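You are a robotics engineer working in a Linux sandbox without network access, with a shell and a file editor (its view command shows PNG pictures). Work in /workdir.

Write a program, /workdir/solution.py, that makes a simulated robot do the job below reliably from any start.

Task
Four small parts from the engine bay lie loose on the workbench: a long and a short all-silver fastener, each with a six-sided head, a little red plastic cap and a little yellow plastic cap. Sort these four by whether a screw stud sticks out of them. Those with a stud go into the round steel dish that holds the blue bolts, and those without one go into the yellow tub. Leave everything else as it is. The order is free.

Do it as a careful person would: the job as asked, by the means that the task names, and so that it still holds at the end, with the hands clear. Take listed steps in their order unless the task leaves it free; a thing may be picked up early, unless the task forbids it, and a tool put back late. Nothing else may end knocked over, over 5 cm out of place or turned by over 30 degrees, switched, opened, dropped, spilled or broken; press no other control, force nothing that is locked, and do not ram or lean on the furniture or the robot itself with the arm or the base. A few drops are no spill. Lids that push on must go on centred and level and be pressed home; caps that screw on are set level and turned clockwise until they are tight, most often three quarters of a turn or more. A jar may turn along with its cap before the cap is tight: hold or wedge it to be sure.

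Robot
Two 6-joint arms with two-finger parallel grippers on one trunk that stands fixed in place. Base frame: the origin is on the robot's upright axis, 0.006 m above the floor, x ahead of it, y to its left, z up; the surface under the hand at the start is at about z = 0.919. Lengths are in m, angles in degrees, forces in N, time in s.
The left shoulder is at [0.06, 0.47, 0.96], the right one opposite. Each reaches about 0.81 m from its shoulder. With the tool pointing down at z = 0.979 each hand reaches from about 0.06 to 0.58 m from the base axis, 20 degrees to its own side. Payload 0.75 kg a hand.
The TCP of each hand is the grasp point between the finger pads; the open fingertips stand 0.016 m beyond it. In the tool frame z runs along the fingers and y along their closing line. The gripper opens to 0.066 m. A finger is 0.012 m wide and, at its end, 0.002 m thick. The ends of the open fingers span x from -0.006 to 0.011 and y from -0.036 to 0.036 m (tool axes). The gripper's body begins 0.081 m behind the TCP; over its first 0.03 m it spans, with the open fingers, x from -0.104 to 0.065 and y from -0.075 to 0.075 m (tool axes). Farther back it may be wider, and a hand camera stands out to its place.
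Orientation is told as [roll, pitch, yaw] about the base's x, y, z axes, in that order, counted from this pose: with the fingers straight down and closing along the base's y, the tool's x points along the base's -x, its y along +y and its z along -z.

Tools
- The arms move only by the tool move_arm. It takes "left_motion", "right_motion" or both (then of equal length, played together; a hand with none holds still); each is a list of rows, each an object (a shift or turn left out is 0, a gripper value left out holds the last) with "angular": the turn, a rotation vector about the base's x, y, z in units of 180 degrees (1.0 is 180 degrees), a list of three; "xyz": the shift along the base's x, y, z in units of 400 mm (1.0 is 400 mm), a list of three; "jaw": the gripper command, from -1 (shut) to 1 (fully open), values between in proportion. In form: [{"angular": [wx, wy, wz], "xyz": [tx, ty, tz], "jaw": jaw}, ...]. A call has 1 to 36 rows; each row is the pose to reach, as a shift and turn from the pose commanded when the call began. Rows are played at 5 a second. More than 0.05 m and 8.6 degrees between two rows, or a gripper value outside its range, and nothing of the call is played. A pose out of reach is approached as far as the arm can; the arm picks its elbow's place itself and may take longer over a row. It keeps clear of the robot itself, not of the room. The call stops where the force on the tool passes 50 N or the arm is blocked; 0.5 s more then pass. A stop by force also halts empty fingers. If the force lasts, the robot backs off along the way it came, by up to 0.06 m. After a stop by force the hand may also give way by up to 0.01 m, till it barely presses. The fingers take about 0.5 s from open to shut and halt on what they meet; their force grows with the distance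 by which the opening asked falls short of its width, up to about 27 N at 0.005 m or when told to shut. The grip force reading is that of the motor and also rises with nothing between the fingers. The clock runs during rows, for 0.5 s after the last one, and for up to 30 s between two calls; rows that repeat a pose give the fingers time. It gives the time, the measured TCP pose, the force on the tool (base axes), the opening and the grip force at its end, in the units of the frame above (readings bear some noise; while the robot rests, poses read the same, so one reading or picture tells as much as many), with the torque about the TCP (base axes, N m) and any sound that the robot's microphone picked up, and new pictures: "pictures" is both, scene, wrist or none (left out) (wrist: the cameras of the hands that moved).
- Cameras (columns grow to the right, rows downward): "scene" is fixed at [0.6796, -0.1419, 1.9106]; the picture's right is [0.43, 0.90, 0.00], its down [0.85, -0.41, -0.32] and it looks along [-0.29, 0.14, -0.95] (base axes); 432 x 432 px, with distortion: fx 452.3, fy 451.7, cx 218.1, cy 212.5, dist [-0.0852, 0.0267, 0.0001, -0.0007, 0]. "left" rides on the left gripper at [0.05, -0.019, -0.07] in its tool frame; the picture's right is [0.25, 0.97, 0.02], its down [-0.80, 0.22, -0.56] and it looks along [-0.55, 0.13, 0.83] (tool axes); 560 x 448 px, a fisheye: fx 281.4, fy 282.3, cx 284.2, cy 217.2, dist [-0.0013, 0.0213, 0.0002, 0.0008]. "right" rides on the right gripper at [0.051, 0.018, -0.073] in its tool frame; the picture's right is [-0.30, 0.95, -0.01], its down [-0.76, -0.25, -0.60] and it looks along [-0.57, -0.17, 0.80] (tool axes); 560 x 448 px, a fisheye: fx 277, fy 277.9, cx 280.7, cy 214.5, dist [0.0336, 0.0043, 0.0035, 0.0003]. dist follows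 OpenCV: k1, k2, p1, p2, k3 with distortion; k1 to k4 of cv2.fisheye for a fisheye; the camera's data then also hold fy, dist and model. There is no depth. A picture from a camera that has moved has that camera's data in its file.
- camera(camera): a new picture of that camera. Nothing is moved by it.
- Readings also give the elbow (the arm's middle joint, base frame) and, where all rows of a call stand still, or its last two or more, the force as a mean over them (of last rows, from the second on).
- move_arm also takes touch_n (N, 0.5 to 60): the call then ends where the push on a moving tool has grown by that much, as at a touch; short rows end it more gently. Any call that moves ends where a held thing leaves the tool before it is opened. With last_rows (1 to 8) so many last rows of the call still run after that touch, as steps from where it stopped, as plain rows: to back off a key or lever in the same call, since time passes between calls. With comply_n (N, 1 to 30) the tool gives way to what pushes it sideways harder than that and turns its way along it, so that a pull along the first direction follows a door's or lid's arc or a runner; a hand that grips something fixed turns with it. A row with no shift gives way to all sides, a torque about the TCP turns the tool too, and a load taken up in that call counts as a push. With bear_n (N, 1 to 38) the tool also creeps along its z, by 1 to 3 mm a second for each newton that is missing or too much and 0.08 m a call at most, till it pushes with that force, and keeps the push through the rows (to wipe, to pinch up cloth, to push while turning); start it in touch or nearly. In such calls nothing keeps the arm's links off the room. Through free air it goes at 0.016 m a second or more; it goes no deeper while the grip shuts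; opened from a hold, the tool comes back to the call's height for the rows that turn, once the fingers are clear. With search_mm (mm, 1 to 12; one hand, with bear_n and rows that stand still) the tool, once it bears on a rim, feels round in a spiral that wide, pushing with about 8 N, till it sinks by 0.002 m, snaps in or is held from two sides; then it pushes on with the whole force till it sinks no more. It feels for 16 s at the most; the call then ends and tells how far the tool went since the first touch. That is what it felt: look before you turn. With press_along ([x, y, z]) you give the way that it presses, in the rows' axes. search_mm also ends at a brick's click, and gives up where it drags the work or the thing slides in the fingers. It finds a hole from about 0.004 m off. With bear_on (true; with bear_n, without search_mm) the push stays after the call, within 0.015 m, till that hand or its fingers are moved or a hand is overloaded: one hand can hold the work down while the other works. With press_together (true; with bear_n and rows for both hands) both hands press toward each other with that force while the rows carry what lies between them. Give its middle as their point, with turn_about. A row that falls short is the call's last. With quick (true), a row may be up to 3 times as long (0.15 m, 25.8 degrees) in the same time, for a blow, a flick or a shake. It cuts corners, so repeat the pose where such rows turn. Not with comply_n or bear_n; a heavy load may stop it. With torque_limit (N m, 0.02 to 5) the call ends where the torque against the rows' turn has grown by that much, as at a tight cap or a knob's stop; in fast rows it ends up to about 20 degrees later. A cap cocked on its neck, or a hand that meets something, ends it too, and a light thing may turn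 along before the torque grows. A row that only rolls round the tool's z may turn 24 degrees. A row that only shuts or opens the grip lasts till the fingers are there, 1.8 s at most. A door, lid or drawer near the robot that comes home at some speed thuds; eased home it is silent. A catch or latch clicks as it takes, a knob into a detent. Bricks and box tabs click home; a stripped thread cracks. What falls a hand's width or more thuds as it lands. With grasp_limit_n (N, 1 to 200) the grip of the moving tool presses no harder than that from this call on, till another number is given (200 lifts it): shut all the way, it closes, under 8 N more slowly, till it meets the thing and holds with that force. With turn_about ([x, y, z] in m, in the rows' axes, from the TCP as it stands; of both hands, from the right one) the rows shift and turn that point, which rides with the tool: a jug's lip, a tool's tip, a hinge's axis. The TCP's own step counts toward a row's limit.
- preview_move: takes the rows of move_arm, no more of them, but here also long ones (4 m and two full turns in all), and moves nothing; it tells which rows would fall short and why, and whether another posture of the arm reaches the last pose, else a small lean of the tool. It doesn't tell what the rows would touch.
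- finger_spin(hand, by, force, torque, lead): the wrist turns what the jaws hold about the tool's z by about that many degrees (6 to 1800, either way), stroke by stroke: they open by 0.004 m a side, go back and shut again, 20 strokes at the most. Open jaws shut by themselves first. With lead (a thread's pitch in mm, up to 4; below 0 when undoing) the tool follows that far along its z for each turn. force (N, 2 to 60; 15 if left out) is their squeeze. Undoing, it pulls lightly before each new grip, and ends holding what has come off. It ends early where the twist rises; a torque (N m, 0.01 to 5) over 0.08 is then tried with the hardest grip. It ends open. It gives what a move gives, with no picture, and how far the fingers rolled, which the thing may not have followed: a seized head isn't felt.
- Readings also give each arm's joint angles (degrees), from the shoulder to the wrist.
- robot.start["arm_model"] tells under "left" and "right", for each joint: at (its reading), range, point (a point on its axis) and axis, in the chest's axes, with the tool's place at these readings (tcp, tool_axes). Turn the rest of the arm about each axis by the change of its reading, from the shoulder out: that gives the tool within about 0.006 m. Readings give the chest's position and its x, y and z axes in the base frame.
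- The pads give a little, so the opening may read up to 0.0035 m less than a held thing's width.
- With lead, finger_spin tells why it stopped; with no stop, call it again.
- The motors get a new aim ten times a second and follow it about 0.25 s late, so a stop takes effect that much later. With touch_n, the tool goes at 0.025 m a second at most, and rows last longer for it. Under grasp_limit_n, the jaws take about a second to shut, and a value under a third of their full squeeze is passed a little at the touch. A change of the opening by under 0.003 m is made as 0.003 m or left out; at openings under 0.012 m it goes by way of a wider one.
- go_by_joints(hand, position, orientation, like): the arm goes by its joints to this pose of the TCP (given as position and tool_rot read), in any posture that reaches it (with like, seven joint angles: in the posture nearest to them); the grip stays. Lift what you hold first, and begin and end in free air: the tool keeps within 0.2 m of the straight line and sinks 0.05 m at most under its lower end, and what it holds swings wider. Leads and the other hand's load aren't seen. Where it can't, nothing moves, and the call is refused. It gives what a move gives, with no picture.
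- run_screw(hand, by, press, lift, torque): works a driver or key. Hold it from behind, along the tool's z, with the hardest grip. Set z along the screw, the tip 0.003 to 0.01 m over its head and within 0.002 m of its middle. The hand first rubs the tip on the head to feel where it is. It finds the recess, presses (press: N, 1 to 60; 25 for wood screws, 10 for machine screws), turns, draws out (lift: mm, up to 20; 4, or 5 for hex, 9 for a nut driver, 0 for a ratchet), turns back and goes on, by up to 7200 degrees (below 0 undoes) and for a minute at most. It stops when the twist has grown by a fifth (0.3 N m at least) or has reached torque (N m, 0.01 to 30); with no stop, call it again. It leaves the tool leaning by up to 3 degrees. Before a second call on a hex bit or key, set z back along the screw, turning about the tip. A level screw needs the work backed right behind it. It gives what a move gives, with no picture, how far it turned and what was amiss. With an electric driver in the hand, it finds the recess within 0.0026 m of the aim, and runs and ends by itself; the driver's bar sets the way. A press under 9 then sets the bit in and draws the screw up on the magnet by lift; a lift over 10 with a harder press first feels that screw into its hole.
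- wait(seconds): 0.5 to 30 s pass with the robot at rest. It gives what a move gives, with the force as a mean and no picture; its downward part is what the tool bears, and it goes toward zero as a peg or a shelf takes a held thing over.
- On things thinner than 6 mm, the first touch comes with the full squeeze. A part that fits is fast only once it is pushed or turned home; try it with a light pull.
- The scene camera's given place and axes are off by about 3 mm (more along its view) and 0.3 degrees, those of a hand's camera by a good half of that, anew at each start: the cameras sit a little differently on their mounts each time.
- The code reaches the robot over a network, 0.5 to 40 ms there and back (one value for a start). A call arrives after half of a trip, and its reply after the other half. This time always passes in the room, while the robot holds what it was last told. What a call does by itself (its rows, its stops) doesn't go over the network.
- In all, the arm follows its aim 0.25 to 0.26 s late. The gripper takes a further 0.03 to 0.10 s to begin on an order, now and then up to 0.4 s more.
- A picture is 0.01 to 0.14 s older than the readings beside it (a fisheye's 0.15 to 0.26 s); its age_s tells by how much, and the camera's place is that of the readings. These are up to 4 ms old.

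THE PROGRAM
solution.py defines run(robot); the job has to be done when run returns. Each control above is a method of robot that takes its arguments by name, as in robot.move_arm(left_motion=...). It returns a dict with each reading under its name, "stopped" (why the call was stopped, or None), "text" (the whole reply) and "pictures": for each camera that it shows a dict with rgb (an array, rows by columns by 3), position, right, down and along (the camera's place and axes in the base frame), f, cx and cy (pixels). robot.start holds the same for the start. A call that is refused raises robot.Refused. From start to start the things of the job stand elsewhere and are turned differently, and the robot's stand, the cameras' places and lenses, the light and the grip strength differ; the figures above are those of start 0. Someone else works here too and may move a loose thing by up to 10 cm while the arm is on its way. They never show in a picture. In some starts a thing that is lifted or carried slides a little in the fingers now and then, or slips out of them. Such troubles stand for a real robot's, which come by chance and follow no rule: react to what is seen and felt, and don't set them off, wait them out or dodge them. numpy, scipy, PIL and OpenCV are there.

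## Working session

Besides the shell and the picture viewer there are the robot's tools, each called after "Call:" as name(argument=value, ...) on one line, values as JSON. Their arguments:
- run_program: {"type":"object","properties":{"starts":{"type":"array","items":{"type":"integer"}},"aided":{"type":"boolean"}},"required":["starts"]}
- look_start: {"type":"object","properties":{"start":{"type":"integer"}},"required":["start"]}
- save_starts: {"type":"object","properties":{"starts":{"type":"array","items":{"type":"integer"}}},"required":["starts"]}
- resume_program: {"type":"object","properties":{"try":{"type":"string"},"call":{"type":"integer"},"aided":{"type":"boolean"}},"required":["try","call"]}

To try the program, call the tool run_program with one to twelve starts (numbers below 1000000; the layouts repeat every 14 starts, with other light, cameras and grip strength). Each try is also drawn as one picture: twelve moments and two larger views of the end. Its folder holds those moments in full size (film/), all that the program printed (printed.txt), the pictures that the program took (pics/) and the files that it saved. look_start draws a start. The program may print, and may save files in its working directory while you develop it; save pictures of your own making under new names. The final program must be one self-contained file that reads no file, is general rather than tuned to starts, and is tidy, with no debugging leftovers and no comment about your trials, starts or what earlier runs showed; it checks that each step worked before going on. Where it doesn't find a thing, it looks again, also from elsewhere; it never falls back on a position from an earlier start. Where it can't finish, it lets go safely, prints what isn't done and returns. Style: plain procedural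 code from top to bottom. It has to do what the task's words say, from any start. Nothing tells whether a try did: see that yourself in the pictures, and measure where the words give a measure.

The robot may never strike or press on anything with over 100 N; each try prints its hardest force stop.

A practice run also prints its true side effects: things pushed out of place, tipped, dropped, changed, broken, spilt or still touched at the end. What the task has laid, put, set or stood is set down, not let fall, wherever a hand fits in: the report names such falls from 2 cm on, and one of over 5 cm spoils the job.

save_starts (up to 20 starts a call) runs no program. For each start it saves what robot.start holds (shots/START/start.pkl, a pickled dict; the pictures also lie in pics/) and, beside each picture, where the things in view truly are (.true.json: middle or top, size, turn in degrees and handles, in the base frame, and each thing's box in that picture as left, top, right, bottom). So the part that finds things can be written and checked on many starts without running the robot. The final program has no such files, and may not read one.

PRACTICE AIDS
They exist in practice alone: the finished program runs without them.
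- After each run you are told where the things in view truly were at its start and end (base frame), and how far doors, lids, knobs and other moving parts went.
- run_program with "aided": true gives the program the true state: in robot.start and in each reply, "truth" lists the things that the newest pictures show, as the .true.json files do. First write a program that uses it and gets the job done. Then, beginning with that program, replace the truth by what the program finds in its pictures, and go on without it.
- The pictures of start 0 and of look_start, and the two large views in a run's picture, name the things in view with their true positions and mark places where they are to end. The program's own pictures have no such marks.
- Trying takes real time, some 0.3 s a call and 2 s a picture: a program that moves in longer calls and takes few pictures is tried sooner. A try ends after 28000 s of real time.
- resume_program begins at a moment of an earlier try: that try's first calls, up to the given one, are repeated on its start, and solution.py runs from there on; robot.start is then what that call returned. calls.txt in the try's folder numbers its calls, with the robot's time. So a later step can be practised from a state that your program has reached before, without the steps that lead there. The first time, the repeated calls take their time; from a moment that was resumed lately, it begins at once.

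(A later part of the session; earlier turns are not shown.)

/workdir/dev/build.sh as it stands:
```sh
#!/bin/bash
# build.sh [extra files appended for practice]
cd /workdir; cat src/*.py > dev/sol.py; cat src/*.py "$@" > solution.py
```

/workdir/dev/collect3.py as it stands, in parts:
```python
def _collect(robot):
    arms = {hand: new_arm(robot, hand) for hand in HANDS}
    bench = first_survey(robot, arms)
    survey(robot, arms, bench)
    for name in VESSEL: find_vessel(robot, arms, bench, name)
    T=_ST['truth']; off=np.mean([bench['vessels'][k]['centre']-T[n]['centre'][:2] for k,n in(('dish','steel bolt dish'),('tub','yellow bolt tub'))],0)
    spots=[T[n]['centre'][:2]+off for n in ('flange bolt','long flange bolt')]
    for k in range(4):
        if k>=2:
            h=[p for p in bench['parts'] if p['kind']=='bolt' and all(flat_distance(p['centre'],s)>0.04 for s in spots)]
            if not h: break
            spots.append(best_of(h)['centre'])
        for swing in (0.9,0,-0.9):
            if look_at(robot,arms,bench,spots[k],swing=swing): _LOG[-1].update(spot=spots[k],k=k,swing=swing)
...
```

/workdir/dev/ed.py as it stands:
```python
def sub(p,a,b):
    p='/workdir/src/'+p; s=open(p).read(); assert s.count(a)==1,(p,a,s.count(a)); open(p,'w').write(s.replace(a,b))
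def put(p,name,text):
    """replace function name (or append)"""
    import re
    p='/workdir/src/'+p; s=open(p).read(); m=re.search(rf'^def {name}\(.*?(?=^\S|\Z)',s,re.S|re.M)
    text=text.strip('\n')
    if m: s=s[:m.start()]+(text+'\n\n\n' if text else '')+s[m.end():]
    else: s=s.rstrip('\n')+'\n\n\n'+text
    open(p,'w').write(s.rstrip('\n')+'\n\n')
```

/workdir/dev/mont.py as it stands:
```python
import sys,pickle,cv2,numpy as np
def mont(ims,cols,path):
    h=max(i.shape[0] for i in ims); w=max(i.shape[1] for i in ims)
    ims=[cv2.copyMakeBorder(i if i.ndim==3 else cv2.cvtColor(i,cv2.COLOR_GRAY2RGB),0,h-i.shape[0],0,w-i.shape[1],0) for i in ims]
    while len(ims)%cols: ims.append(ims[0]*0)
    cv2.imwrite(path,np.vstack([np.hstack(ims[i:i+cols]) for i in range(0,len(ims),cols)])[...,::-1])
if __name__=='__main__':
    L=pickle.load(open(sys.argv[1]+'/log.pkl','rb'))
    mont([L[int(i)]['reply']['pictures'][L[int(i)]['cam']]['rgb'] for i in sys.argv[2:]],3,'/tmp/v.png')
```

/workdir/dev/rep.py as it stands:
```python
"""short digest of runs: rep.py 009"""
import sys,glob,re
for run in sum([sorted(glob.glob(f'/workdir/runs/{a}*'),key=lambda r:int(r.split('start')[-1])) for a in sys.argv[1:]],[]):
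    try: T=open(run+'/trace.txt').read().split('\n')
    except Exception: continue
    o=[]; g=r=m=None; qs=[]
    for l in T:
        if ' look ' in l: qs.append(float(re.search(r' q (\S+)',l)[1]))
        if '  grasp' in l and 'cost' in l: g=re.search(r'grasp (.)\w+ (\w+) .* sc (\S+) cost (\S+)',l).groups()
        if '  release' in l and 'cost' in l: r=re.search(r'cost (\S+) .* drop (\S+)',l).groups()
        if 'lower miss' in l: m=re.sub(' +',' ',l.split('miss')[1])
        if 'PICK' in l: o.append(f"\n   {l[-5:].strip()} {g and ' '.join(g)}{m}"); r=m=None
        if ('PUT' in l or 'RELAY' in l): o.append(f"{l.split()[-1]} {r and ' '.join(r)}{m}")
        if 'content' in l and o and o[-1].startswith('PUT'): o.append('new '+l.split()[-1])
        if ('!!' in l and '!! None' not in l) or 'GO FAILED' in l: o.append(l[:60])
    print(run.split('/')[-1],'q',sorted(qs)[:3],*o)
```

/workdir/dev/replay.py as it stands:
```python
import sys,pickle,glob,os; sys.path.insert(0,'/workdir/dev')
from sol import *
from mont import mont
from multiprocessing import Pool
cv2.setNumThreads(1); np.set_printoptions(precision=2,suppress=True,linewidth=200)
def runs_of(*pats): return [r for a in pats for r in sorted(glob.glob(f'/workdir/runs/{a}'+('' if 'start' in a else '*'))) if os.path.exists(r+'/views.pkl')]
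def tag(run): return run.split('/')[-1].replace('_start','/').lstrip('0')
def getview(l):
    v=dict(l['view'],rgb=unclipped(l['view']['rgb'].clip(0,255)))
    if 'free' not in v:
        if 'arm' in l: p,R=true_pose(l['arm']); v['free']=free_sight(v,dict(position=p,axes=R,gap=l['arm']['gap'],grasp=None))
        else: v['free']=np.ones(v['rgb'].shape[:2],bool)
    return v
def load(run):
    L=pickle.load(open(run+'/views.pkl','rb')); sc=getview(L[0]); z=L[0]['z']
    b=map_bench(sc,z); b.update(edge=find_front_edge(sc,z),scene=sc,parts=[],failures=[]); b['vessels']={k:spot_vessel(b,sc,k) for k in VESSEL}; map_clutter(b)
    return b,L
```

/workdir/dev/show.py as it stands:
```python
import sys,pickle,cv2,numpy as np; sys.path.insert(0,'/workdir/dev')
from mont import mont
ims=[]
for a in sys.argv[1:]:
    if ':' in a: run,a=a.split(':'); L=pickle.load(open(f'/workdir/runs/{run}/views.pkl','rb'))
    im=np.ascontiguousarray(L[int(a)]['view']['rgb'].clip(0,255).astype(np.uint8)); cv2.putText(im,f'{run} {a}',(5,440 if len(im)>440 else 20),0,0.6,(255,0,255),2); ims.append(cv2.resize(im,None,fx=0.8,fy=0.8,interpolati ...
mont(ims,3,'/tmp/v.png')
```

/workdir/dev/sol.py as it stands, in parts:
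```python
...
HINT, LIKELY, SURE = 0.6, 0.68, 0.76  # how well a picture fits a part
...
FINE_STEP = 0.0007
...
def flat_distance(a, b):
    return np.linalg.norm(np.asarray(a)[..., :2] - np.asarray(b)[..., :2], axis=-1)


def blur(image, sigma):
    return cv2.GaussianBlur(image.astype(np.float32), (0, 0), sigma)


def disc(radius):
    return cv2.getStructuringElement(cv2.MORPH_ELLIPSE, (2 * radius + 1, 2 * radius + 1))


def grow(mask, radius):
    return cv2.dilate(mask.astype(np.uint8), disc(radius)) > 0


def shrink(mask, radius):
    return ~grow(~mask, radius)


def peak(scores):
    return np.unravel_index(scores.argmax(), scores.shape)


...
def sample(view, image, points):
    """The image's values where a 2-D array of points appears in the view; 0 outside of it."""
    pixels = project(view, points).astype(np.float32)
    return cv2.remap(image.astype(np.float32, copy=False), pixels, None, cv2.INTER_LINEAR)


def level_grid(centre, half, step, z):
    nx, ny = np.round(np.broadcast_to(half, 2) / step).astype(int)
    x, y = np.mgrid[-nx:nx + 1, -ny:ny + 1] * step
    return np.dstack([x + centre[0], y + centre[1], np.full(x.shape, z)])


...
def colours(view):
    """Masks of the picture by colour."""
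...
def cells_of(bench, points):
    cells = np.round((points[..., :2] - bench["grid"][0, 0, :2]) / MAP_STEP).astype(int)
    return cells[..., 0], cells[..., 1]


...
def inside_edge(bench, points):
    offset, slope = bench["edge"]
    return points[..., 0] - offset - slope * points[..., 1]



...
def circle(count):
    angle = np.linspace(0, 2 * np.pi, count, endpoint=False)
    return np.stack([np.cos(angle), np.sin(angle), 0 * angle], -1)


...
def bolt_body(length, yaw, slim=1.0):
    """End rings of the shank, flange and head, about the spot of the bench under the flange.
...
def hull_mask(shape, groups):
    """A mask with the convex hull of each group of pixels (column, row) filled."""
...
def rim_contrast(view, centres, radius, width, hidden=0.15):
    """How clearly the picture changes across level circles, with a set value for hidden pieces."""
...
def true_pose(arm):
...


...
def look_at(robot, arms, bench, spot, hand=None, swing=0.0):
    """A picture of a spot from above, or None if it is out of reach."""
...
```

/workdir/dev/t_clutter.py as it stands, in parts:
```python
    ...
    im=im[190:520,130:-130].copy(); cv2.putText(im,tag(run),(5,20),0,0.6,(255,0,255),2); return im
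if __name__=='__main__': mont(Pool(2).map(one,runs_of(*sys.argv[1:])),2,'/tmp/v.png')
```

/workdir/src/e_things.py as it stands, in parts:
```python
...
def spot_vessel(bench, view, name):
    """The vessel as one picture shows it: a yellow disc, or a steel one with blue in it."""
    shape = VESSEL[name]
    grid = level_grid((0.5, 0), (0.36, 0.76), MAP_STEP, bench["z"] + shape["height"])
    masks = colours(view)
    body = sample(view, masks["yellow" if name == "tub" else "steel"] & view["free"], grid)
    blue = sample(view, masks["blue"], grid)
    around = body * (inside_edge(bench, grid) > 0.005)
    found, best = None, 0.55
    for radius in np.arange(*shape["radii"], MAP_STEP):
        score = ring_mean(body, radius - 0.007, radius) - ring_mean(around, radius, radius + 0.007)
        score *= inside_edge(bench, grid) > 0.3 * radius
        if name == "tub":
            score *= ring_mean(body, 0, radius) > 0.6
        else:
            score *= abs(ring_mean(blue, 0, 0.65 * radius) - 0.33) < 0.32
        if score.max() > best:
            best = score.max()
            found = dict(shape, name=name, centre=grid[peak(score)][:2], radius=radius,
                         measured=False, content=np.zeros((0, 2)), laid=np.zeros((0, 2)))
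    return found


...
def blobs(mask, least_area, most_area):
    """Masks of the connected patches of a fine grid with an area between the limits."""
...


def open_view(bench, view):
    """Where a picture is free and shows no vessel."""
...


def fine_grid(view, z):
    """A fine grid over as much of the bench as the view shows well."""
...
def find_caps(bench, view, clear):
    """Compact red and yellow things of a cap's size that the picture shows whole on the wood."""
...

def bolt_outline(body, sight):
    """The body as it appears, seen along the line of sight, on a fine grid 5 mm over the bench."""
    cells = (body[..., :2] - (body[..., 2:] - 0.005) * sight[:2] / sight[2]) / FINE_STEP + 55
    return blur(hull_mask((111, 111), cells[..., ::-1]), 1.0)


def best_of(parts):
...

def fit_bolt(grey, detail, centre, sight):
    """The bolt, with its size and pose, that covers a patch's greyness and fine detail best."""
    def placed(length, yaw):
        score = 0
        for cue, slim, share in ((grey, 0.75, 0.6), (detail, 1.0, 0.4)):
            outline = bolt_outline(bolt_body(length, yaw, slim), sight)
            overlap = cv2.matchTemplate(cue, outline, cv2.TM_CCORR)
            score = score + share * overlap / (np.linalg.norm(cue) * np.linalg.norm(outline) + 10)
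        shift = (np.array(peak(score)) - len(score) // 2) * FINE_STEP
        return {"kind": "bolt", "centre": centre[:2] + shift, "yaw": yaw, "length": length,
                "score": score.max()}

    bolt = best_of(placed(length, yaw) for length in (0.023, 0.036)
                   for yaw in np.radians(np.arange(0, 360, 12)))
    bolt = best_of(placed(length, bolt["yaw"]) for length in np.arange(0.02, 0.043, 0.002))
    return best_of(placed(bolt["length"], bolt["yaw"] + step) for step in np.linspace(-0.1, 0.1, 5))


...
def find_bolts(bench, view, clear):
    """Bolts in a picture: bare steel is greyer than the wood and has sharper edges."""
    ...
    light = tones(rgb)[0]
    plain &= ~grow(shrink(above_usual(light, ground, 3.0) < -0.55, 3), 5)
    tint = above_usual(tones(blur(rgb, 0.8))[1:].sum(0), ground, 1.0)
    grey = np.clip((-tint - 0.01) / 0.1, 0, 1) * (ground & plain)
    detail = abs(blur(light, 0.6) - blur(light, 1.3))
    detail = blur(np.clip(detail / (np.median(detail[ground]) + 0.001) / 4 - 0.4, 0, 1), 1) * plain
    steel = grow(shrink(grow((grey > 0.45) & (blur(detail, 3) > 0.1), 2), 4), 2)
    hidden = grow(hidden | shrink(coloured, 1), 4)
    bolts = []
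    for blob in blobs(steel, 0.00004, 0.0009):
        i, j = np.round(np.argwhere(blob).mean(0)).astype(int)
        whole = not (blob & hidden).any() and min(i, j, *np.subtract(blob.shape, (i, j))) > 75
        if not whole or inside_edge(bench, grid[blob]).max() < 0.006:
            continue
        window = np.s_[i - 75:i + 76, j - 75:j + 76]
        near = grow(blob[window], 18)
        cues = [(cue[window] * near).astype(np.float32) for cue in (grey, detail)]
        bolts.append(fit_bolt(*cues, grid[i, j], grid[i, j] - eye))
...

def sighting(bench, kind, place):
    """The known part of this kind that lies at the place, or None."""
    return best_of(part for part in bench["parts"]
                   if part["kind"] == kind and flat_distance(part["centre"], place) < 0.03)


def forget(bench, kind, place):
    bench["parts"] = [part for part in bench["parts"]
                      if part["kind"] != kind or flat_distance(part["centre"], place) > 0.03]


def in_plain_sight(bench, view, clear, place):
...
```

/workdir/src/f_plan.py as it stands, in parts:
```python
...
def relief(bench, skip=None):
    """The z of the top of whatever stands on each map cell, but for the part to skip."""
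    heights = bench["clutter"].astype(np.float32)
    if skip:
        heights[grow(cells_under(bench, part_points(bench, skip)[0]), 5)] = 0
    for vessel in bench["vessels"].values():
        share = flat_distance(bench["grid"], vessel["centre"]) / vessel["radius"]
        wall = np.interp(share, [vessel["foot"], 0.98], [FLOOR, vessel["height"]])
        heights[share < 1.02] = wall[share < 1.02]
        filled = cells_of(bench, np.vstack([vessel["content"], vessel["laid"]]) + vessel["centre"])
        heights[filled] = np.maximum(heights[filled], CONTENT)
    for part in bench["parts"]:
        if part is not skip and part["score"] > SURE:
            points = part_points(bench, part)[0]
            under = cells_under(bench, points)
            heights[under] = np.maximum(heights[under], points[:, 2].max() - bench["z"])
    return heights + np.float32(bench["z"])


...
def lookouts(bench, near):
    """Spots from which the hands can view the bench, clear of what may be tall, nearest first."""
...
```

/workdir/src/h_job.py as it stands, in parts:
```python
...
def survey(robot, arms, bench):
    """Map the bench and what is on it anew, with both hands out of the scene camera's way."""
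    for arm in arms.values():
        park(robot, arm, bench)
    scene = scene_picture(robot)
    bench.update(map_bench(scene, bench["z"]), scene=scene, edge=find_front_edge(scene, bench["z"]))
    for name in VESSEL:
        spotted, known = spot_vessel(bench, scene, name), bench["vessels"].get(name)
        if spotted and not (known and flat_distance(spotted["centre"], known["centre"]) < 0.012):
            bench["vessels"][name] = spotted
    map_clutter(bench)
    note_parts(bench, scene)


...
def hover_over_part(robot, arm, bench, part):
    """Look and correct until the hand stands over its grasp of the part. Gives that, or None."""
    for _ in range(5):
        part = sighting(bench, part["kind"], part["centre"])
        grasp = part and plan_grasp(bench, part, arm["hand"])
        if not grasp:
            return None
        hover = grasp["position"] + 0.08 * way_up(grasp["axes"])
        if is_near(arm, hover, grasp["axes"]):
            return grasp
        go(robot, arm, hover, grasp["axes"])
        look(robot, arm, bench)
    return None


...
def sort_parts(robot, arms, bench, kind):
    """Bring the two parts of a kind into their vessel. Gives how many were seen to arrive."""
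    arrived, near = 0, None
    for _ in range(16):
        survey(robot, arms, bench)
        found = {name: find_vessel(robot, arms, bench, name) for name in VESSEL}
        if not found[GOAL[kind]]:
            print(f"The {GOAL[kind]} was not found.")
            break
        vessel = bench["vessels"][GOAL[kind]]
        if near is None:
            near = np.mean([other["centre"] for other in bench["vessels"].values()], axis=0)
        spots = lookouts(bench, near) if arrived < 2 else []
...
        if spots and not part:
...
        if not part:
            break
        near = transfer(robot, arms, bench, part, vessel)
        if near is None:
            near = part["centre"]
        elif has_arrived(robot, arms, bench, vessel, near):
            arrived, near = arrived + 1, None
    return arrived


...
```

View /tmp/v.png

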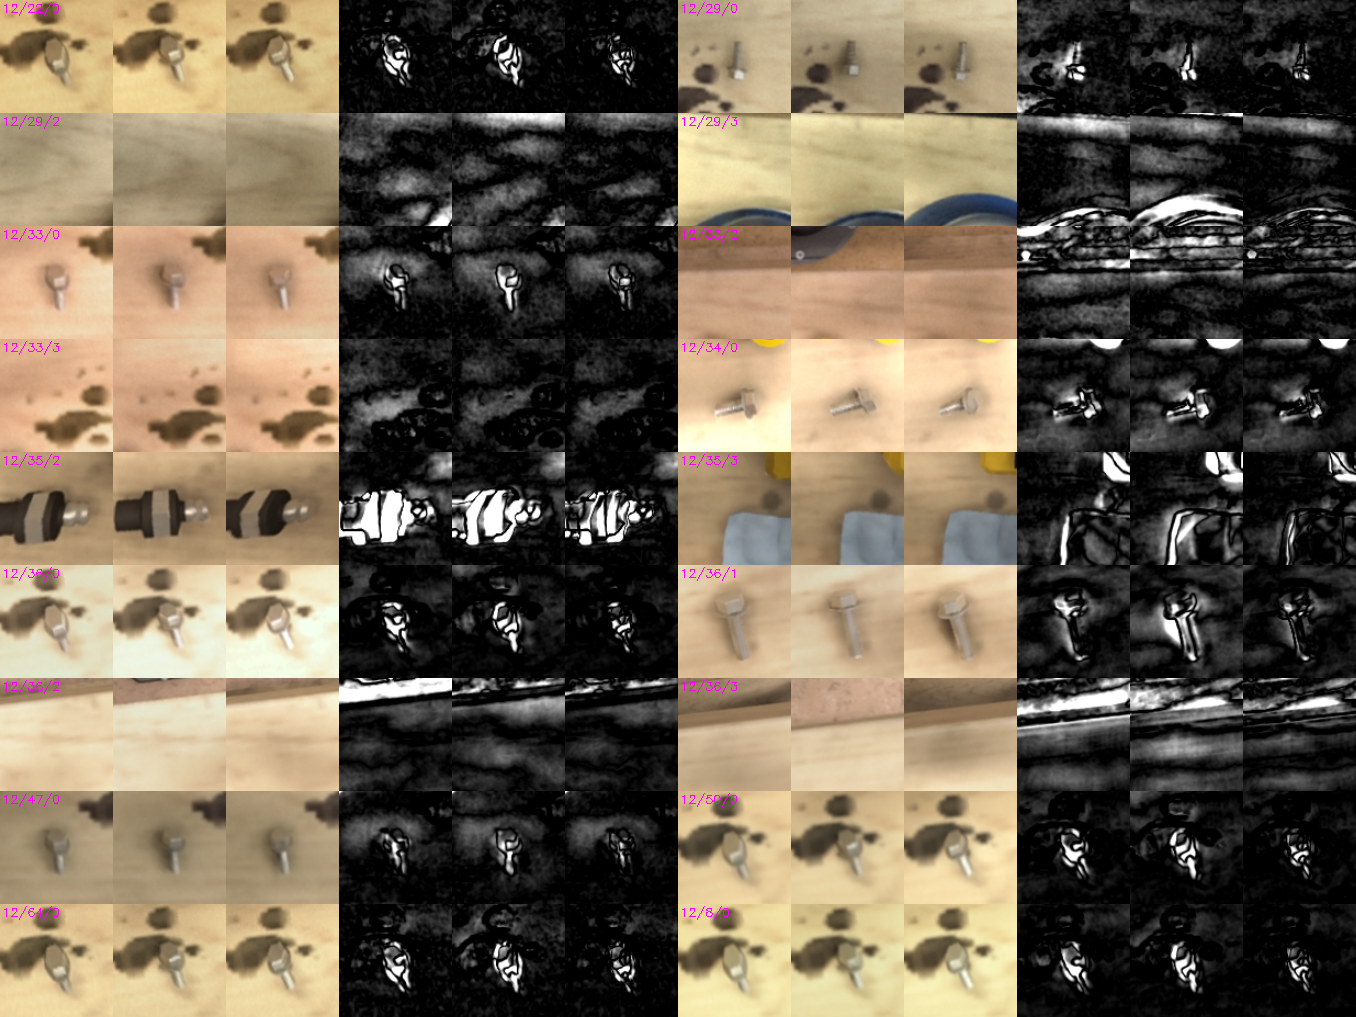

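```bash
cd /workdir/dev && python - <<'E'
from ed import *
put('e_things.py','bolt_outline','''
def bolt_outline(body, level, sights):
    """What the body hides, along any of the sights, of a fine grid this high over the bench."""
    cells = [(body[..., :2] - (body[..., 2:] - level) * sight[:2] / sight[2]) / FINE_STEP + 55
             for sight in sights]
    return blur(hull_mask((111, 111), np.vstack(cells)[..., ::-1]), 1.0)
''')
put('e_things.py','fit_bolt','''
def fit_bolt(cues, centre, level, sights):
    """The bolt, with its size and pose, that covers the cues best: each an image, slim and share."""
    def placed(length, yaw):
        score = 0
        for cue, slim, share in cues:
            outline = bolt_outline(bolt_body(length, yaw, slim), level, sights)
            overlap = cv2.matchTemplate(cue, outline, cv2.TM_CCORR)
            score = score + share * overlap / (np.linalg.norm(cue) * np.linalg.norm(outline) + 10)
        shift = (np.array(peak(score)) - len(score) // 2) * FINE_STEP
        return {"kind": "bolt", "centre": centre + shift, "yaw": yaw, "length": length,
                "score": score.max()}

    bolt = best_of(placed(length, yaw) for length in (0.023, 0.036)
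                   for yaw in np.radians(np.arange(0, 360, 12)))
    bolt = best_of(placed(length, bolt["yaw"]) for length in np.arange(0.02, 0.043, 0.002))
    return best_of(placed(bolt["length"], bolt["yaw"] + step) for step in np.linspace(-0.1, 0.1, 5))


def bolts_in(bench, views, grid, patches, hidden, cues):
    """The best bolt for each of the patches of a fine grid that lies whole on the bench."""
    bolts = []
    for blob in blobs(patches, 0.00004, 0.0011):
        i, j = np.round(np.argwhere(blob).mean(0)).astype(int)
        whole = not (blob & hidden).any() and min(i, j, *np.subtract(blob.shape, (i, j))) > 75
        if whole and inside_edge(bench, grid[blob]).max() > 0.006:
            window = np.s_[i - 75:i + 76, j - 75:j + 76]
            near = grow(blob[window], 18)
            local = [(np.float32(cue[window] * near), slim, share) for cue, slim, share in cues]
            sights = [grid[i, j] - view["position"] for view in views]
            bolts.append(fit_bolt(local, grid[i, j, :2], grid[i, j, 2] - bench["z"], sights))
    return bolts


def coloured_in(view, grid):
    masks = colours(view)
    return sample(view, masks["red"] | masks["yellow"] | masks["blue"], grid) > 0.5
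''')
s=open('/workdir/src/e_things.py').read()
a=s.index('    bolts = []\n    for blob in blobs(steel'); b=s.index('def sighting')
s=s[:a]+'''    return bolts_in(bench, [view], grid, steel, hidden, [(grey, 0.75, 0.6), (detail, 1.0, 0.4)])


def find_raised_bolts(bench, views):
    """Bolts in pictures from several sides, in which they shift against the wood and its stains."""
    grid = fine_grid(views[0], bench["z"])
    clear = np.all([(sample(view, open_view(bench, view), grid) > 0.5)
                    & ~shrink(coloured_in(view, grid), 1) for view in views], axis=0)
    clear &= inside_edge(bench, grid) > 0
    if clear.sum() < 5000:
        return []
    lights = [np.log(sample(view, view["rgb"][..., 2], grid) + 15) for view in views]
    lights = np.dstack([blur(light, 0.7) - blur(light, 2.0) for light in lights])
    change = np.maximum(lights.max(2) - cv2.dilate(lights, disc(1)).min(2),
                        cv2.erode(lights, disc(1)).max(2) - lights.min(2))
    raised = blur(np.clip((change - 2 * np.median(change[clear]) - 0.01) / 0.02, 0, 1), 1.0)
    patches = blur(raised, 3) > 0.45
    return bolts_in(bench, views, grid, patches, grow(~clear, 4), [(raised, 1.0, 1.0)])


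'''+s[b:]
s=s.replace('''    masks = colours(view)
    coloured = sample(view, masks["red"] | masks["yellow"] | masks["blue"], grid) > 0.5
''','''    coloured = coloured_in(view, grid)
''')
open('/workdir/src/e_things.py','w').write(s)
E
./build.sh; cat > t_par.py <<'E'
from replay import *
VN={'dish':'steel bolt dish','tub':'yellow bolt tub'}
def one(run):
    b,L=load(run); out=[]
    off=np.mean([L[2]['vessels'][k]['centre']-L[2]['truth'][VN[k]]['centre'][:2] for k in VN],0)
    for k in range(4):
        t=[l for l in L if l.get('k')==k]
        if len(t)<3: continue
        b['vessels']=t[1]['vessels']; V=[getview(t[i]) for i in(1,0,2)]; F=find_raised_bolts(b,V)
        for p in F: p['score']-=b['doubt'][cells_of(b,p['centre'])]
        def rec(p,**kw):
            im=sample(V[0],V[0]['rgb'],level_grid(p['centre'],0.04,0.0007,b['z'])).clip(0,255).astype(np.uint8)
            cv2.putText(im,f"{tag(run)[3:]}/{k} {p['score']:.2f}",(1,10),0,0.38,(255,0,255),1); out.append(dict(p,crop=im,tag=f"{tag(run)[3:]}/{k}",d=flat_distance(p['centre'],t[0]['spot']),**kw))
        for n in('flange bolt','long flange bolt'):
            T=t[1]['truth'][n]; a=np.radians(T['yaw']); c=T['centre'][:2]+off-0.23*T['size'][0]*np.array([np.cos(a),np.sin(a)])
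            near=[p for p in F if flat_distance(p['centre'],c)<0.025]; F=[p for p in F if not any(p is q for q in near)]; p=best_of(near)
            if flat_distance(c,t[0]['spot'])>0.09: continue
            if p: rec(p,cls='good',e=1000*(p['centre']-c),dy=(np.degrees(p['yaw'])-T['yaw']+180)%360-180,ds=1000*(p['length']-T['size'][0]))
            else: rec(dict(centre=c,score=0),cls='miss')
        for p in F: rec(p,cls='false')
    return out
if __name__=='__main__':
    D=sum(Pool(2).map(one,runs_of('012'),1),[])
    S=lambda c,s=-1:sorted([d for d in D if d['cls']==c],key=lambda d:s*d['score'])
    print(' | '.join(f"{d['tag']} {d['score']:.2f} e{d['e'][0]:.0f},{d['e'][1]:.0f} y{d['dy']:.0f} s{d['ds']:.0f}" for d in S('good',1)))
    print('miss',[(d['tag'],round(d['d']*1000)) for d in S('miss')]); print('false',' '.join(f"{d['score']:.2f}@{d['d']*1000:.0f}" for d in S('false')[:11]))
    mont([d['crop'] for d in S('false')[:11]+S('miss')[:5]+S('good',1)[:6]],11,'/tmp/v.png')
E
OMP_NUM_THREADS=1 python t_par.py
```

```text
64/1 0.86 e-0,-1 y-3 s-0 | 50/1 0.86 e-1,-2 y-0 s2 | 22/1 0.89 e4,-2 y3 s-0 | 8/1 0.89 e1,-3 y-0 s2 | 47/0 0.89 e-0,-1 y4 s1 | 35/0 0.90 e2,-0 y-4 s3 | 36/1 0.90 e3,-2 y-0 s2 | 33/3 0.90 e3,0 y-2 s-1 | 47/1 0.92 e-1,-1 y-2 s3 | 35/1 0.92 e-1,1 y0 s3 | 29/0 0.92 e1,0 y-8 s0 | 64/0 0.92 e-1,-1 y0 s3 | 29/1 0.92 e-0,0 y-2 s1 | 33/0 0.93 e2,-1 y4 s1 | 34/1 0.93 e-1,-1 y2 s2 | 22/0 0.93 e-1,-1 y3 s3 | 34/0 0.93 e3,1 y1 s3 | 33/1 0.94 e0,-0 y-2 s3 | 36/0 0.94 e-1,-2 y3 s5 | 8/0 0.94 e1,-1 y3 s3 | 50/0 0.95 e-1,-1 y3 s3
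miss [('29/0', 83), ('29/1', 78), ('36/2', 68)]
false 0.75@118 0.61@77 0.54@117 0.33@55
```

View /tmp/v.png

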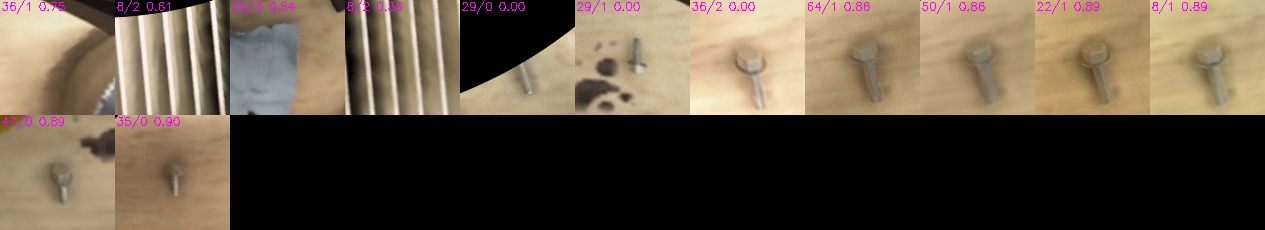

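```bash
cd /workdir/dev && grep -n "def find_raised_bolts\|def bolts_in\|def examine\|def enter_parts" ../src/*.py; python - <<'E'
from ed import *
sub('e_things.py','''    return bolts_in(bench, views, grid, patches, grow(~clear, 4), [(raised, 1.0, 1.0)])
''','''    bolts = bolts_in(bench, views, grid, patches, grow(~clear, 4), [(raised, 1.0, 1.0)])
    return [dict(bolt, by_parallax=True) for bolt in bolts]
''')
put('e_things.py','note_parts','''
def enter_parts(bench, parts, views):
    """Add parts to the known ones, with less trust in doubtful places and views."""
    for part in sorted(parts, key=lambda part: part["score"]):
        failures = sum(flat_distance(place, part["centre"]) < 0.02 for place in bench["failures"])
        doubts = [view.get("doubt", 0) for view in views]
        part["score"] -= max(bench["doubt"][cells_of(bench, part["centre"])], *doubts)
        part["score"] -= 0.05 * failures
        if part["score"] > HINT:
            forget(bench, part["kind"], part["centre"])
            bench["parts"].append(part)


def note_parts(bench, view):
    """Enter the parts that the picture shows on the bench, and drop those that are gone."""
    clear = open_view(bench, view)
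    bench["parts"] = [part for part in bench["parts"]
                      if not in_plain_sight(bench, view, clear, part["centre"])]
    enter_parts(bench, find_caps(bench, view, clear) + find_bolts(bench, view, clear), [view])
''')
put('e_things.py','sighting','''
def lies_at(part, kind, place):
    return part["kind"] == kind and flat_distance(part["centre"], place) < 0.03


def sighting(bench, kind, place):
    """The known part of this kind that lies at the place, or None."""
    return best_of(part for part in bench["parts"] if lies_at(part, kind, place))
''')
put('e_things.py','forget','''
def forget(bench, kind, place):
    bench["parts"] = [part for part in bench["parts"] if not lies_at(part, kind, place)]
''')
sub('f_plan.py','''if part is not skip and part["score"] > SURE:''','''if part["score"] > SURE and not (skip and lies_at(part, skip["kind"], skip["centre"])):''')
put('h_job.py','search','''
def examine(robot, arms, bench, kind, spot):
    """The part that lies at the spot, or None. Until it is sure, it is viewed from other sides."""
    views = []
    for swing in (0, 0.9, -0.9):
        forget(bench, kind, spot)
        views.append(look_at(robot, arms, bench, spot, swing=swing))
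        part = sighting(bench, kind, spot)
        if not views[-1] or (part and part["score"] > SURE):
            return part
    if kind == "bolt":
        forget(bench, kind, spot)
        enter_parts(bench, find_raised_bolts(bench, views), views)
    return sighting(bench, kind, spot)


def search(robot, arms, bench, kind, spots):
    """The first sure part among the hints and spots, else the likeliest one, or None.

    With no spots given, only sure hints and parts count.
    """
    passed, likely = [], []
    while True:
        hints = [part["centre"] for part in sorted(bench["parts"], key=lambda part: -part["score"])
                 if part["kind"] == kind and (spots or part["score"] > SURE)]
        left = [spot for spot in hints + spots
                if all(flat_distance(spot, other) > 0.02 for other in passed)]
        if not left:
            return best_of(likely)
        passed.append(left[0])
        part = examine(robot, arms, bench, kind, left[0])
        if part and part["score"] > SURE:
            return part
        if part and part["score"] > LIKELY and spots:
            likely.append(part)
''')
sub('h_job.py','''        spots = lookouts(bench, near) if arrived < 2 else []
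        part = search(robot, arms, bench, kind, spots, SURE, (0, 0.9, -0.9))
        if spots and not part:
            part = search(robot, arms, bench, kind, spots, LIKELY, (0.9,))
''','''        part = search(robot, arms, bench, kind, lookouts(bench, near) if arrived < 2 else [])
''')
sub('h_job.py','''        part = sighting(bench, part["kind"], part["centre"])
        grasp = part and''','''        if not part.get("by_parallax"):
            part = sighting(bench, part["kind"], part["centre"])
        grasp = part and''')
E
cd ..; dev/build.sh dev/trace.py; python -c "import solution"
```

```text
../src/e_things.py:177:def bolts_in(bench, views, grid, patches, hidden, cues):
../src/e_things.py:226:def find_raised_bolts(bench, views):
```

Call:
run_program(starts=[36,22,33], aided=true)

```text
start 36: the program ran to its end; ended at 536 s after 384 calls; force stops 0; side effects: none; picture: runs/013_start36/film.png
truly, at the start (base frame, m): long flange bolt middle [0.465, -0.117, 0.937], turned 15.0 degrees; steel bolt dish middle [0.552, 0.048, 0.947], turned -141.0 degrees; flange bolt middle [0.704, -0.199, 0.935], turned 21.0 degrees; red blanking cap middle [0.474, -0.272, 0.938], turned -23.0 degrees; yellow bolt tub middle [0.609, -0.437, 0.957], turned -69.0 degrees; yellow blanking cap middle [0.553, -0.259, 0.937], turned 110.0 degrees; new air filter middle [0.685, 0.46, 0.962], turned -85.0 degrees
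truly, at the end (base frame, m): long flange bolt middle [0.515, 0.043, 0.941], turned 120.0 degrees; steel bolt dish middle [0.553, 0.049, 0.947], turned -141.0 degrees; flange bolt middle [0.579, 0.077, 0.939], turned 136.0 degrees; red blanking cap middle [0.622, -0.455, 0.942], turned -105.0 degrees; yellow bolt tub middle [0.608, -0.438, 0.957], turned -68.0 degrees; yellow blanking cap middle [0.61, -0.421, 0.941], turned 155.0 degrees
truly, parts that move: relay tester key slides from 0 (shut) to 2 (open) mm: -0 at the start, -0 to -0 on the way, -0 at the end; fuse tester key slides from 0 (shut) to 2 (open) mm: -0 at the start, -0 to -0 on the way, -0 at the end; middle workbench drawer slides from 0 (shut) to 610 (open) mm: 0 at the start, 0 to 0 on the way, 0 at the end; charger dial turns from -60 (shut) to 60 (open) degrees: -60 at the start, -60 to -60 on the way, -60 at the end; test pen key slides from 0 (shut) to 2 (open) mm: -0 at the start, -0 to -0 on the way, -0 at the end; left workbench drawer slides from 0 (shut) to 610 (open) mm: 0 at the start, 0 to 0 on the way, 0 at the end
Both caps are in the tub.
Both bolts are in the dish.
calls 384 looks 63 clock 536.1 picks +++++++ relays 3 stops 0

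start 22: the program ran to its end; ended at 328 s after 233 calls; force stops 0; side effects: none; picture: runs/013_start22/film.png
truly, at the start (base frame, m): long flange bolt middle [0.464, -0.117, 0.937], turned 15.0 degrees; steel bolt dish middle [0.552, 0.048, 0.947], turned -141.0 degrees; flange bolt middle [0.704, -0.199, 0.935], turned 21.0 degrees; red blanking cap middle [0.474, -0.272, 0.938], turned -23.0 degrees; yellow bolt tub middle [0.609, -0.437, 0.957], turned -69.0 degrees; yellow blanking cap middle [0.553, -0.259, 0.937], turned 110.0 degrees; new air filter middle [0.685, 0.46, 0.962], turned -85.0 degrees
truly, at the end (base frame, m): long flange bolt middle [0.519, 0.038, 0.941], turned 114.0 degrees; steel bolt dish middle [0.552, 0.048, 0.947], turned -141.0 degrees; flange bolt middle [0.555, 0.024, 0.939], turned 8.0 degrees; red blanking cap middle [0.616, -0.415, 0.942], turned -168.0 degrees; yellow bolt tub middle [0.605, -0.438, 0.957], turned -70.0 degrees; yellow blanking cap middle [0.62, -0.447, 0.941], turned 50.0 degrees
truly, parts that move: relay tester key slides from 0 (shut) to 2 (open) mm: -0 at the start, -0 to -0 on the way, -0 at the end; fuse tester key slides from 0 (shut) to 2 (open) mm: -0 at the start, -0 to -0 on the way, -0 at the end; middle workbench drawer slides from 0 (shut) to 610 (open) mm: 0 at the start, 0 to 0 on the way, 0 at the end; charger dial turns from -60 (shut) to 60 (open) degrees: -60 at the start, -60 to -60 on the way, -60 at the end; test pen key slides from 0 (shut) to 2 (open) mm: -0 at the start, -0 to -0 on the way, -0 at the end
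Both caps are in the tub.
Both bolts are in the dish.
calls 233 looks 40 clock 327.6 picks +++++ relays 1 stops 0

start 33: the program ran to its end; ended at 443 s after 309 calls; force stops 0; side effects: none; picture: runs/013_start33/film.png
truly, at the start (base frame, m): long flange bolt middle [0.509, -0.042, 0.922], turned 59.0 degrees; steel bolt dish middle [0.527, 0.133, 0.933], turned 119.0 degrees; flange bolt middle [0.644, -0.184, 0.92], turned 8.0 degrees; red blanking cap middle [0.338, -0.191, 0.923], turned 165.0 degrees; yellow bolt tub middle [0.542, -0.248, 0.943], turned 170.0 degrees; yellow blanking cap middle [0.375, -0.093, 0.922], turned 41.0 degrees; blue wing bolt middle [0.495, 0.114, 0.926], turned 119.0 degrees; blue wing bolt middle [0.519, 0.122, 0.926], turned 119.0 degrees; blue wing bolt middle [0.539, 0.138, 0.926], turned 119.0 degrees; blue wing bolt middle [0.562, 0.146, 0.926], turned 119.0 degrees; brake fluid test pen middle [0.635, -0.07, 0.925], turned -55.0 degrees
truly, at the end (base frame, m): long flange bolt middle [0.492, 0.155, 0.926], turned -131.0 degrees; steel bolt dish middle [0.527, 0.133, 0.933], turned 119.0 degrees; flange bolt middle [0.535, 0.177, 0.924], turned 121.0 degrees; red blanking cap middle [0.552, -0.242, 0.927], turned 144.0 degrees; yellow bolt tub middle [0.542, -0.248, 0.943], turned 170.0 degrees; yellow blanking cap middle [0.55, -0.271, 0.926], turned 111.0 degrees
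truly, parts that move: fuse tester key slides from 0 (shut) to 2 (open) mm: -0 at the start, -0 to -0 on the way, -0 at the end; relay tester key slides from 0 (shut) to 2 (open) mm: -0 at the start, -0 to -0 on the way, -0 at the end; test pen key slides from 0 (shut) to 2 (open) mm: -0 at the start, -0 to -0 on the way, -0 at the end; middle workbench drawer slides from 0 (shut) to 602 (open) mm: 0 at the start, 0 to 0 on the way, 0 at the end; bath start key slides from 0 (shut) to 2 (open) mm: -0 at the start, -0 to -0 on the way, -0 at the end
Both caps are in the tub.
Both bolts are in the dish.
calls 309 looks 49 clock 442.7 picks ++++++ relays 2 stops 0
```

```bash
cd /workdir && python dev/rep.py 013 | cut -c1-120; grep -E "WAY|PICK|RELAY|PUT" runs/013_start36/trace.txt | cut -c1-60 | paste - - -
```

```text
013_start22 q [0.69, 0.73, 0.76] 
   True r cap 0.98 0.07 -0.9 PUT 3.89 7.9 -3.3 new 676 
   True r cap 0.99 0.00 0.5 PUT 7.52 18.1 -6.4 new 993 
   True r bolt 0.84 0.06 0.1 RELAY 2.07 5.7 -0.6 
   True l bolt 0.88 1.23 -1.4 PUT 4.05 7.9 -0.5 new 606 
   True r bolt 0.91 0.84 -0.9 PUT 7.43 18.6 -2.6 new 452
013_start33 q [0.72, 0.73, 0.74] 
   True r cap 0.98 0.00 0.0 PUT 5.09 11.6 -1.3 new 774 
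   True r cap 0.98 0.00 -1.9 PUT 5.73 10.1 -0.5 new 447 
   True r bolt 0.75 0.17 0.6 RELAY 0.76 2.1 -1.3 
   True l bolt 0.90 0.41 0.1 PUT 1.36 0.2 -1.2 new 560 
   True r bolt 0.82 13.47 0.2 RELAY 0.24 -0.1 -1.7 
   True l bolt 0.88 0.39 -0.5 PUT 2.17 3.2 -3.7 new 433
013_start36 q [0.71, 0.73, 0.74] 
   True r cap 0.98 0.00 -1.6 PUT 4.99 8.9 -0.1 new 748 
   True r cap 0.98 0.02 -0.4 PUT 4.79 10.0 -11.2 new 658 
   True r bolt 0.83 0.05 -1.3 RELAY 2.03 5.6 -2.1 
   True l bolt 0.85 0.69 -0.2 PUT 2.90 4.7 -0.6 new 569 
   True r bolt 0.92 0.84 -0.4 RELAY 1.14 1.6 -0.6 
   True l bolt 0.77 0.79 -0.6 PUT 4.19 7.4None RELAY 0.36 0.3 0.3 
   True l bolt 0.84 0.16 -0.3 PUT 4.61 9.9 -9.5 new 351
[  35.6 #14] WAY ('right', True)	[  50.1 #27] PICK True	[  69.4 #44] PUT
[  87.1 #54] WAY ('right', True)	[ 108.6 #75] PICK True	[ 127.9 #92] PUT
[ 151.0 #104] WAY ('right', False)	[ 170.6 #121] PICK True	[ 188.7 #140] RELAY
[ 207.3 #151] WAY ('left', True)	[ 240.9 #174] PICK True	[ 259.0 #190] PUT
[ 322.9 #225] WAY ('right', False)	[ 342.9 #241] PICK True	[ 359.1 #256] RELAY
[ 378.3 #267] WAY ('left', True)	[ 411.6 #289] PICK True	[ 437.5 #310] PUT
[ 455.3 #328] RELAY	[ 482.1 #340] WAY ('left', True)	[ 512.3 #362] PICK True
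[ 526.9 #377] PUT		
```

```bash
cd /workdir && f(){ grep -v -E "known|TRUTH|content" runs/013_start36/trace.txt | awk -F'[][]' -v a=$1 -v b=$2 '{split($2,x," "); if (x[1]>=a && x[1]<=b) print}' | sed -E "s/ +/ /g; s/'tub'.*//; s/ gap 0.0[0-9]*//" | cut -c1-150; }; f 116 126; echo; f 412 438; echo; f 518 525
```

```text
[ 116.5 #79] move right [ 606.8 -414.2 1045.9] [ 75. -24. 0.] miss [-2.9 -2.1 20.4] [-3. 3.2 -4. ] slack 3
[ 117.5 #80] move right [ 606.8 -414.2 1045.9] [ 75. -24. 0.] miss [ 0.8 -0.2 -21.1] [-0. 2.9 0.5] slack 23
[ 118.2 #81] move right [ 606.8 -414.2 1045.9] [ 75. -24. 0.] miss [0.8 0.1 0.5] [ 0.2 -0.2 0.3] slack 22
[ 119.2 #83] look 13 right at [ 604.7 -412. 107.1] q 0.88 shift [-4.5 12. 0.4] twist [-3.4 -2.7 1.1] {'dish': '[549.7 51.8]', 
[ 120.6 #84] move right [ 608.8 -415.2 1025. ] [ 75. -24. 0.] miss [-2.4 1. 16.8] [ 0.2 -1.6 0.2] slack 6
[ 121.3 #85] move right [ 608.8 -415.2 1023.8] [ 75. -24. 0.] miss [-1.8 -0.1 8.1] [-0. -1. -0.4] slack 0
[ 122.0 #86] move right [ 608.8 -415.2 1013.9] [ 75. -24. 0.] miss [ 0.8 -0.3 -0.6] [-0.1 -0. 0.1] slack 1
[ 122.8 #87] move right [ 608.8 -415.2 995.3] [ 75. -24. 0.] miss [ 0.3 -0.4 -7.6] [-0.1 1.1 -0. ] slack 8
[ 123.6 #88] move right [ 608.8 -415.2 980.1] [ 75. -24. 0.] miss [ -0.8 0.1 -14.8] [0. 1.4 0. ] slack 23
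[ 123.6 #88] lower miss -11.2
[ 124.7 #89] gap asked 33.6 got 33.6
[ 126.0 #90] gap asked 30.1 got 28.6

[ 415.3 #290] move left [ 507.4 87.4 1050.9] [-41. -26. 0.] miss [-1.5 0.7 2.1] [ 0.6 -3.2 -0.1] slack 21
[ 416.3 #292] look 47 left at [507.4 89.4 124.6] q 0.90 shift [ 2. -5. 9.2] twist [ 2.5 -2.9 -0.2] {'dish': '[550.2 51.3]', 
[ 416.3 #292] release left cost 4.19 [-15. -36. 0.] spot [570.2 87.3 940.9] drop 7.4 0.1s
[ 418.8 #293] move left [ 573.7 86.3 1045.9] [-15. -36. 0.] miss [-1.2 2.7 19.9] [-1.9 -2.3 -0.1] slack 3
[ 419.5 #294] move left [ 573.7 86.3 1045.9] [-15. -36. 0.] miss [1.2 0.2 0.6] [ 0. -0.1 0.4] slack 2
[ 420.5 #296] look 48 left at [574. 85.1 113.3] q 0.89 shift [ 2.1 -6.4 12.3] twist [ 2.6 -2.9 -0.7] {'dish': '[550.2 51.3]', 
[ 423.9 #297] move left [ 507.9 87.4 1050.9] [-41. -26. 0.] miss [ 2.6 -3.7 1. ] [2.5 1. 0.3] slack 22
[ 425.0 #299] look 49 left at [512. 84.9 112. ] q 0.89 shift [ 2.4 -4.5 8.3] twist [ 2.5 -2.9 0. ] {'dish': '[550.2 51.3]', 
[ 425.0 #299] release left cost 4.19 [-15. -36. 0.] spot [570.2 87.3 940.9] drop 7.4 0.2s
[ 427.4 #300] move left [ 573.7 86.3 1045.9] [-15. -36. 0.] miss [-4.5 5.3 18.9] [-1. -1.7 -0.9] slack 4
[ 428.2 #301] move left [ 573.7 86.3 1045.9] [-15. -36. 0.] miss [ 2.1 -0.3 0.6] [-0.5 -0.4 0.2] slack 4
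[ 429.2 #303] look 50 left at [574.3 84.7 114.7] q 0.88 shift [ 1.8 -6.6 12.3] twist [ 2.7 -2.9 -0.6] {'dish': '[550.2 51.3]', 
[ 432.0 #304] move left [ 507.9 87.4 1050.9] [-41. -26. 0.] miss [ 2.4 -3.7 0.5] [2.8 1. 0.6] slack 23
[ 433.1 #306] look 51 left at [512.2 84.9 111.9] q 0.89 shift [ 2.5 -4.5 8.7] twist [ 2.5 -2.9 0.1] {'dish': '[550.2 51.3]', 
[ 433.1 #306] release left cost 4.19 [-15. -36. 0.] spot [570.2 87.3 940.9] drop 7.4 0.1s
[ 435.5 #307] move left [ 573.7 86.3 1045.9] [-15. -36. 0.] miss [-4.6 4.2 18.8] [-1.3 -1.7 -1.1] slack 4
[ 436.5 #308] move left [ 573.7 86.3 1045.9] [-15. -36. 0.] miss [ 0.6 -1.4 1.2] [-0.3 -0.1 0.2] slack 3
[ 437.5 #310] look 52 left at [572. 83.6 114.4] q 0.90 shift [ 1.7 -7. 12. ] twist [ 2.7 -2.9 -0.6] {'dish': '[550.2 51.3]', 
[ 437.5 #310] PUT
[ 437.5 #310] release left cost 0.36 [-60. -24. 0.] spot [414. 0. 935.9] drop 0.3 0.0s

[ 518.7 #369] look 60 left at [579.5 76.6 111.5] q 0.87 shift [ 0.4 -5.3 9.1] twist [ 2.2 -2.8 0.3] {'dish': '[550.2 51.3]', 
[ 520.0 #370] move left [ 581.6 75.8 1029.4] [-45. -36. 0.] miss [ 0.2 -0.1 -0.3] [-0.2 0.1 0.2] slack 4
[ 520.8 #371] move left [ 581.6 75.8 1011.1] [-45. -36. 0.] miss [ 0.6 0.8 -7.4] [0.5 0.7 0.1] slack 12
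[ 521.5 #372] move left [581.6 75.8 986.6] [-45. -36. 0.] miss [ 0.7 0.9 -6.5] [ 0.8 0.5 -0.1] slack 18
[ 522.5 #373] move left [581.6 75.8 974.8] [-45. -36. 0.] miss [ -0.2 0.8 -10.7] [0.4 0.5 0. ] slack 23
[ 522.5 #373] lower miss -9.5
[ 523.8 #374] gap asked 22.2 got 22.1
[ 525.0 #375] gap asked 18.6 got 19.0
```

```bash
cd /workdir/dev && cat > t_rim.py <<'E'
from replay import *
def one(run):
    L=pickle.load(open(run+'/views.pkl','rb')); out=[]
    for i,l in enumerate(L):
        if 'arm' in l and 'put_in_vessel' in l['by'].split('/')[1]:
            v=getview(l); ves=min(l['vessels'].values(),key=lambda x:flat_distance(x['centre'],true_pose(l['arm'])[0]))
            def f(c,h): return rim_contrast(v,level_grid(c,0.003,0.001,l['z']+ves['height']),ves['radius'],0.003,hidden=h).max()
            hid=f(ves['centre'],1)-f(ves['centre'],0)
            wrong=[f(ves['centre']+0.04*d[:2],0.43) for d in circle(6)]
            out.append((f(ves['centre'],0.43),hid,tag(run),i,ves['name'],wrong))
    return out
D=sorted(sum(Pool(2).map(one,[r for r in runs_of('009','010','011','013') if '010_start31' not in r]),[]))
print(len(D)); [print('%.2f hidden %.2f'%d[:2],*d[2:5],np.round(d[5],2)) for d in D[:9]]
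W=np.array([d[5] for d in D]).ravel(); print([(t,(W>t).mean().round(2)) for t in(0.36,0.38,0.4,0.42,0.44)])
E
OMP_NUM_THREADS=1 python t_rim.py; python show.py 013_start36:47 48 60; cd ..; python - <<'E'
import glob,re,numpy as np
R=[]
for f in glob.glob('runs/01[013]*/trace.txt')+glob.glob('runs/009*/trace.txt'):
    if '010_start31' in f or '010_start36' in f: continue
    seq=[]
    for l in open(f):
        if '    move' in l:
            a=[np.array(x.split(),float) for x in re.findall(r'\[([-\d. e]+)\]',l)]; seq.append((l.split()[-1],a[0],a[1],a[2],'left' in l))
        elif 'lower miss' in l:
            for p,q in zip(seq,seq[1:]):
                sh=np.array([60,470 if q[4] else -470]); R.append((p[1][2]+p[3][2]-q[1][2],q[3][2],np.hypot(*(q[1][:2]-sh)),q[1][2],q[2][1]))
            seq=[]
        elif 'TRUTH' not in l: seq=[]
R=np.array(R)
for a,b in((0,4),(4,8),(8,13),(13,17.5),(17.5,19)): m=(R[:,0]>a)&(R[:,0]<=b); print(a,b,m.sum(),(R[m,1]<-4).sum(),R[m,1].min())
for a,b in((0,400),(400,500),(500,550),(550,600),(600,800)): m=(R[:,2]>a)&(R[:,2]<=b); print('reach',a,b,m.sum(),(R[m,1]<-4).sum())
E
```

```text
100
0.41 hidden 0.27 9/18 31 dish [0.27 0.22 0.25 0.33 0.3  0.24]
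0.43 hidden 0.61 13/36 50 dish [0.29 0.31 0.36 0.47 0.37 0.3 ]
0.43 hidden 0.61 13/36 48 dish [0.31 0.31 0.36 0.47 0.37 0.33]
0.44 hidden 0.62 13/36 52 dish [0.3  0.31 0.36 0.47 0.37 0.31]
0.46 hidden 0.70 10/33 32 dish [0.41 0.38 0.33 0.4  0.42 0.42]
0.47 hidden 0.59 13/36 60 dish [0.33 0.36 0.44 0.43 0.31 0.31]
0.47 hidden 0.63 13/33 32 dish [0.42 0.37 0.33 0.4  0.42 0.41]
0.47 hidden 0.58 11/36 27 dish [0.36 0.34 0.4  0.44 0.29 0.27]
0.47 hidden 0.55 13/36 27 dish [0.35 0.34 0.39 0.44 0.29 0.28]
[(0.36, np.float64(0.28)), (0.38, np.float64(0.16)), (0.4, np.float64(0.1)), (0.42, np.float64(0.06)), (0.44, np.float64(0.02))]
0 4 310 6 -6.4
4 8 294 5 -14.8
8 13 178 5 -6.3
13 17.5 134 3 -15.2
17.5 19 562 45 -15.7
reach 0 400 85 0
reach 400 500 389 3
reach 500 550 275 11
reach 550 600 412 25
reach 600 800 317 25
```

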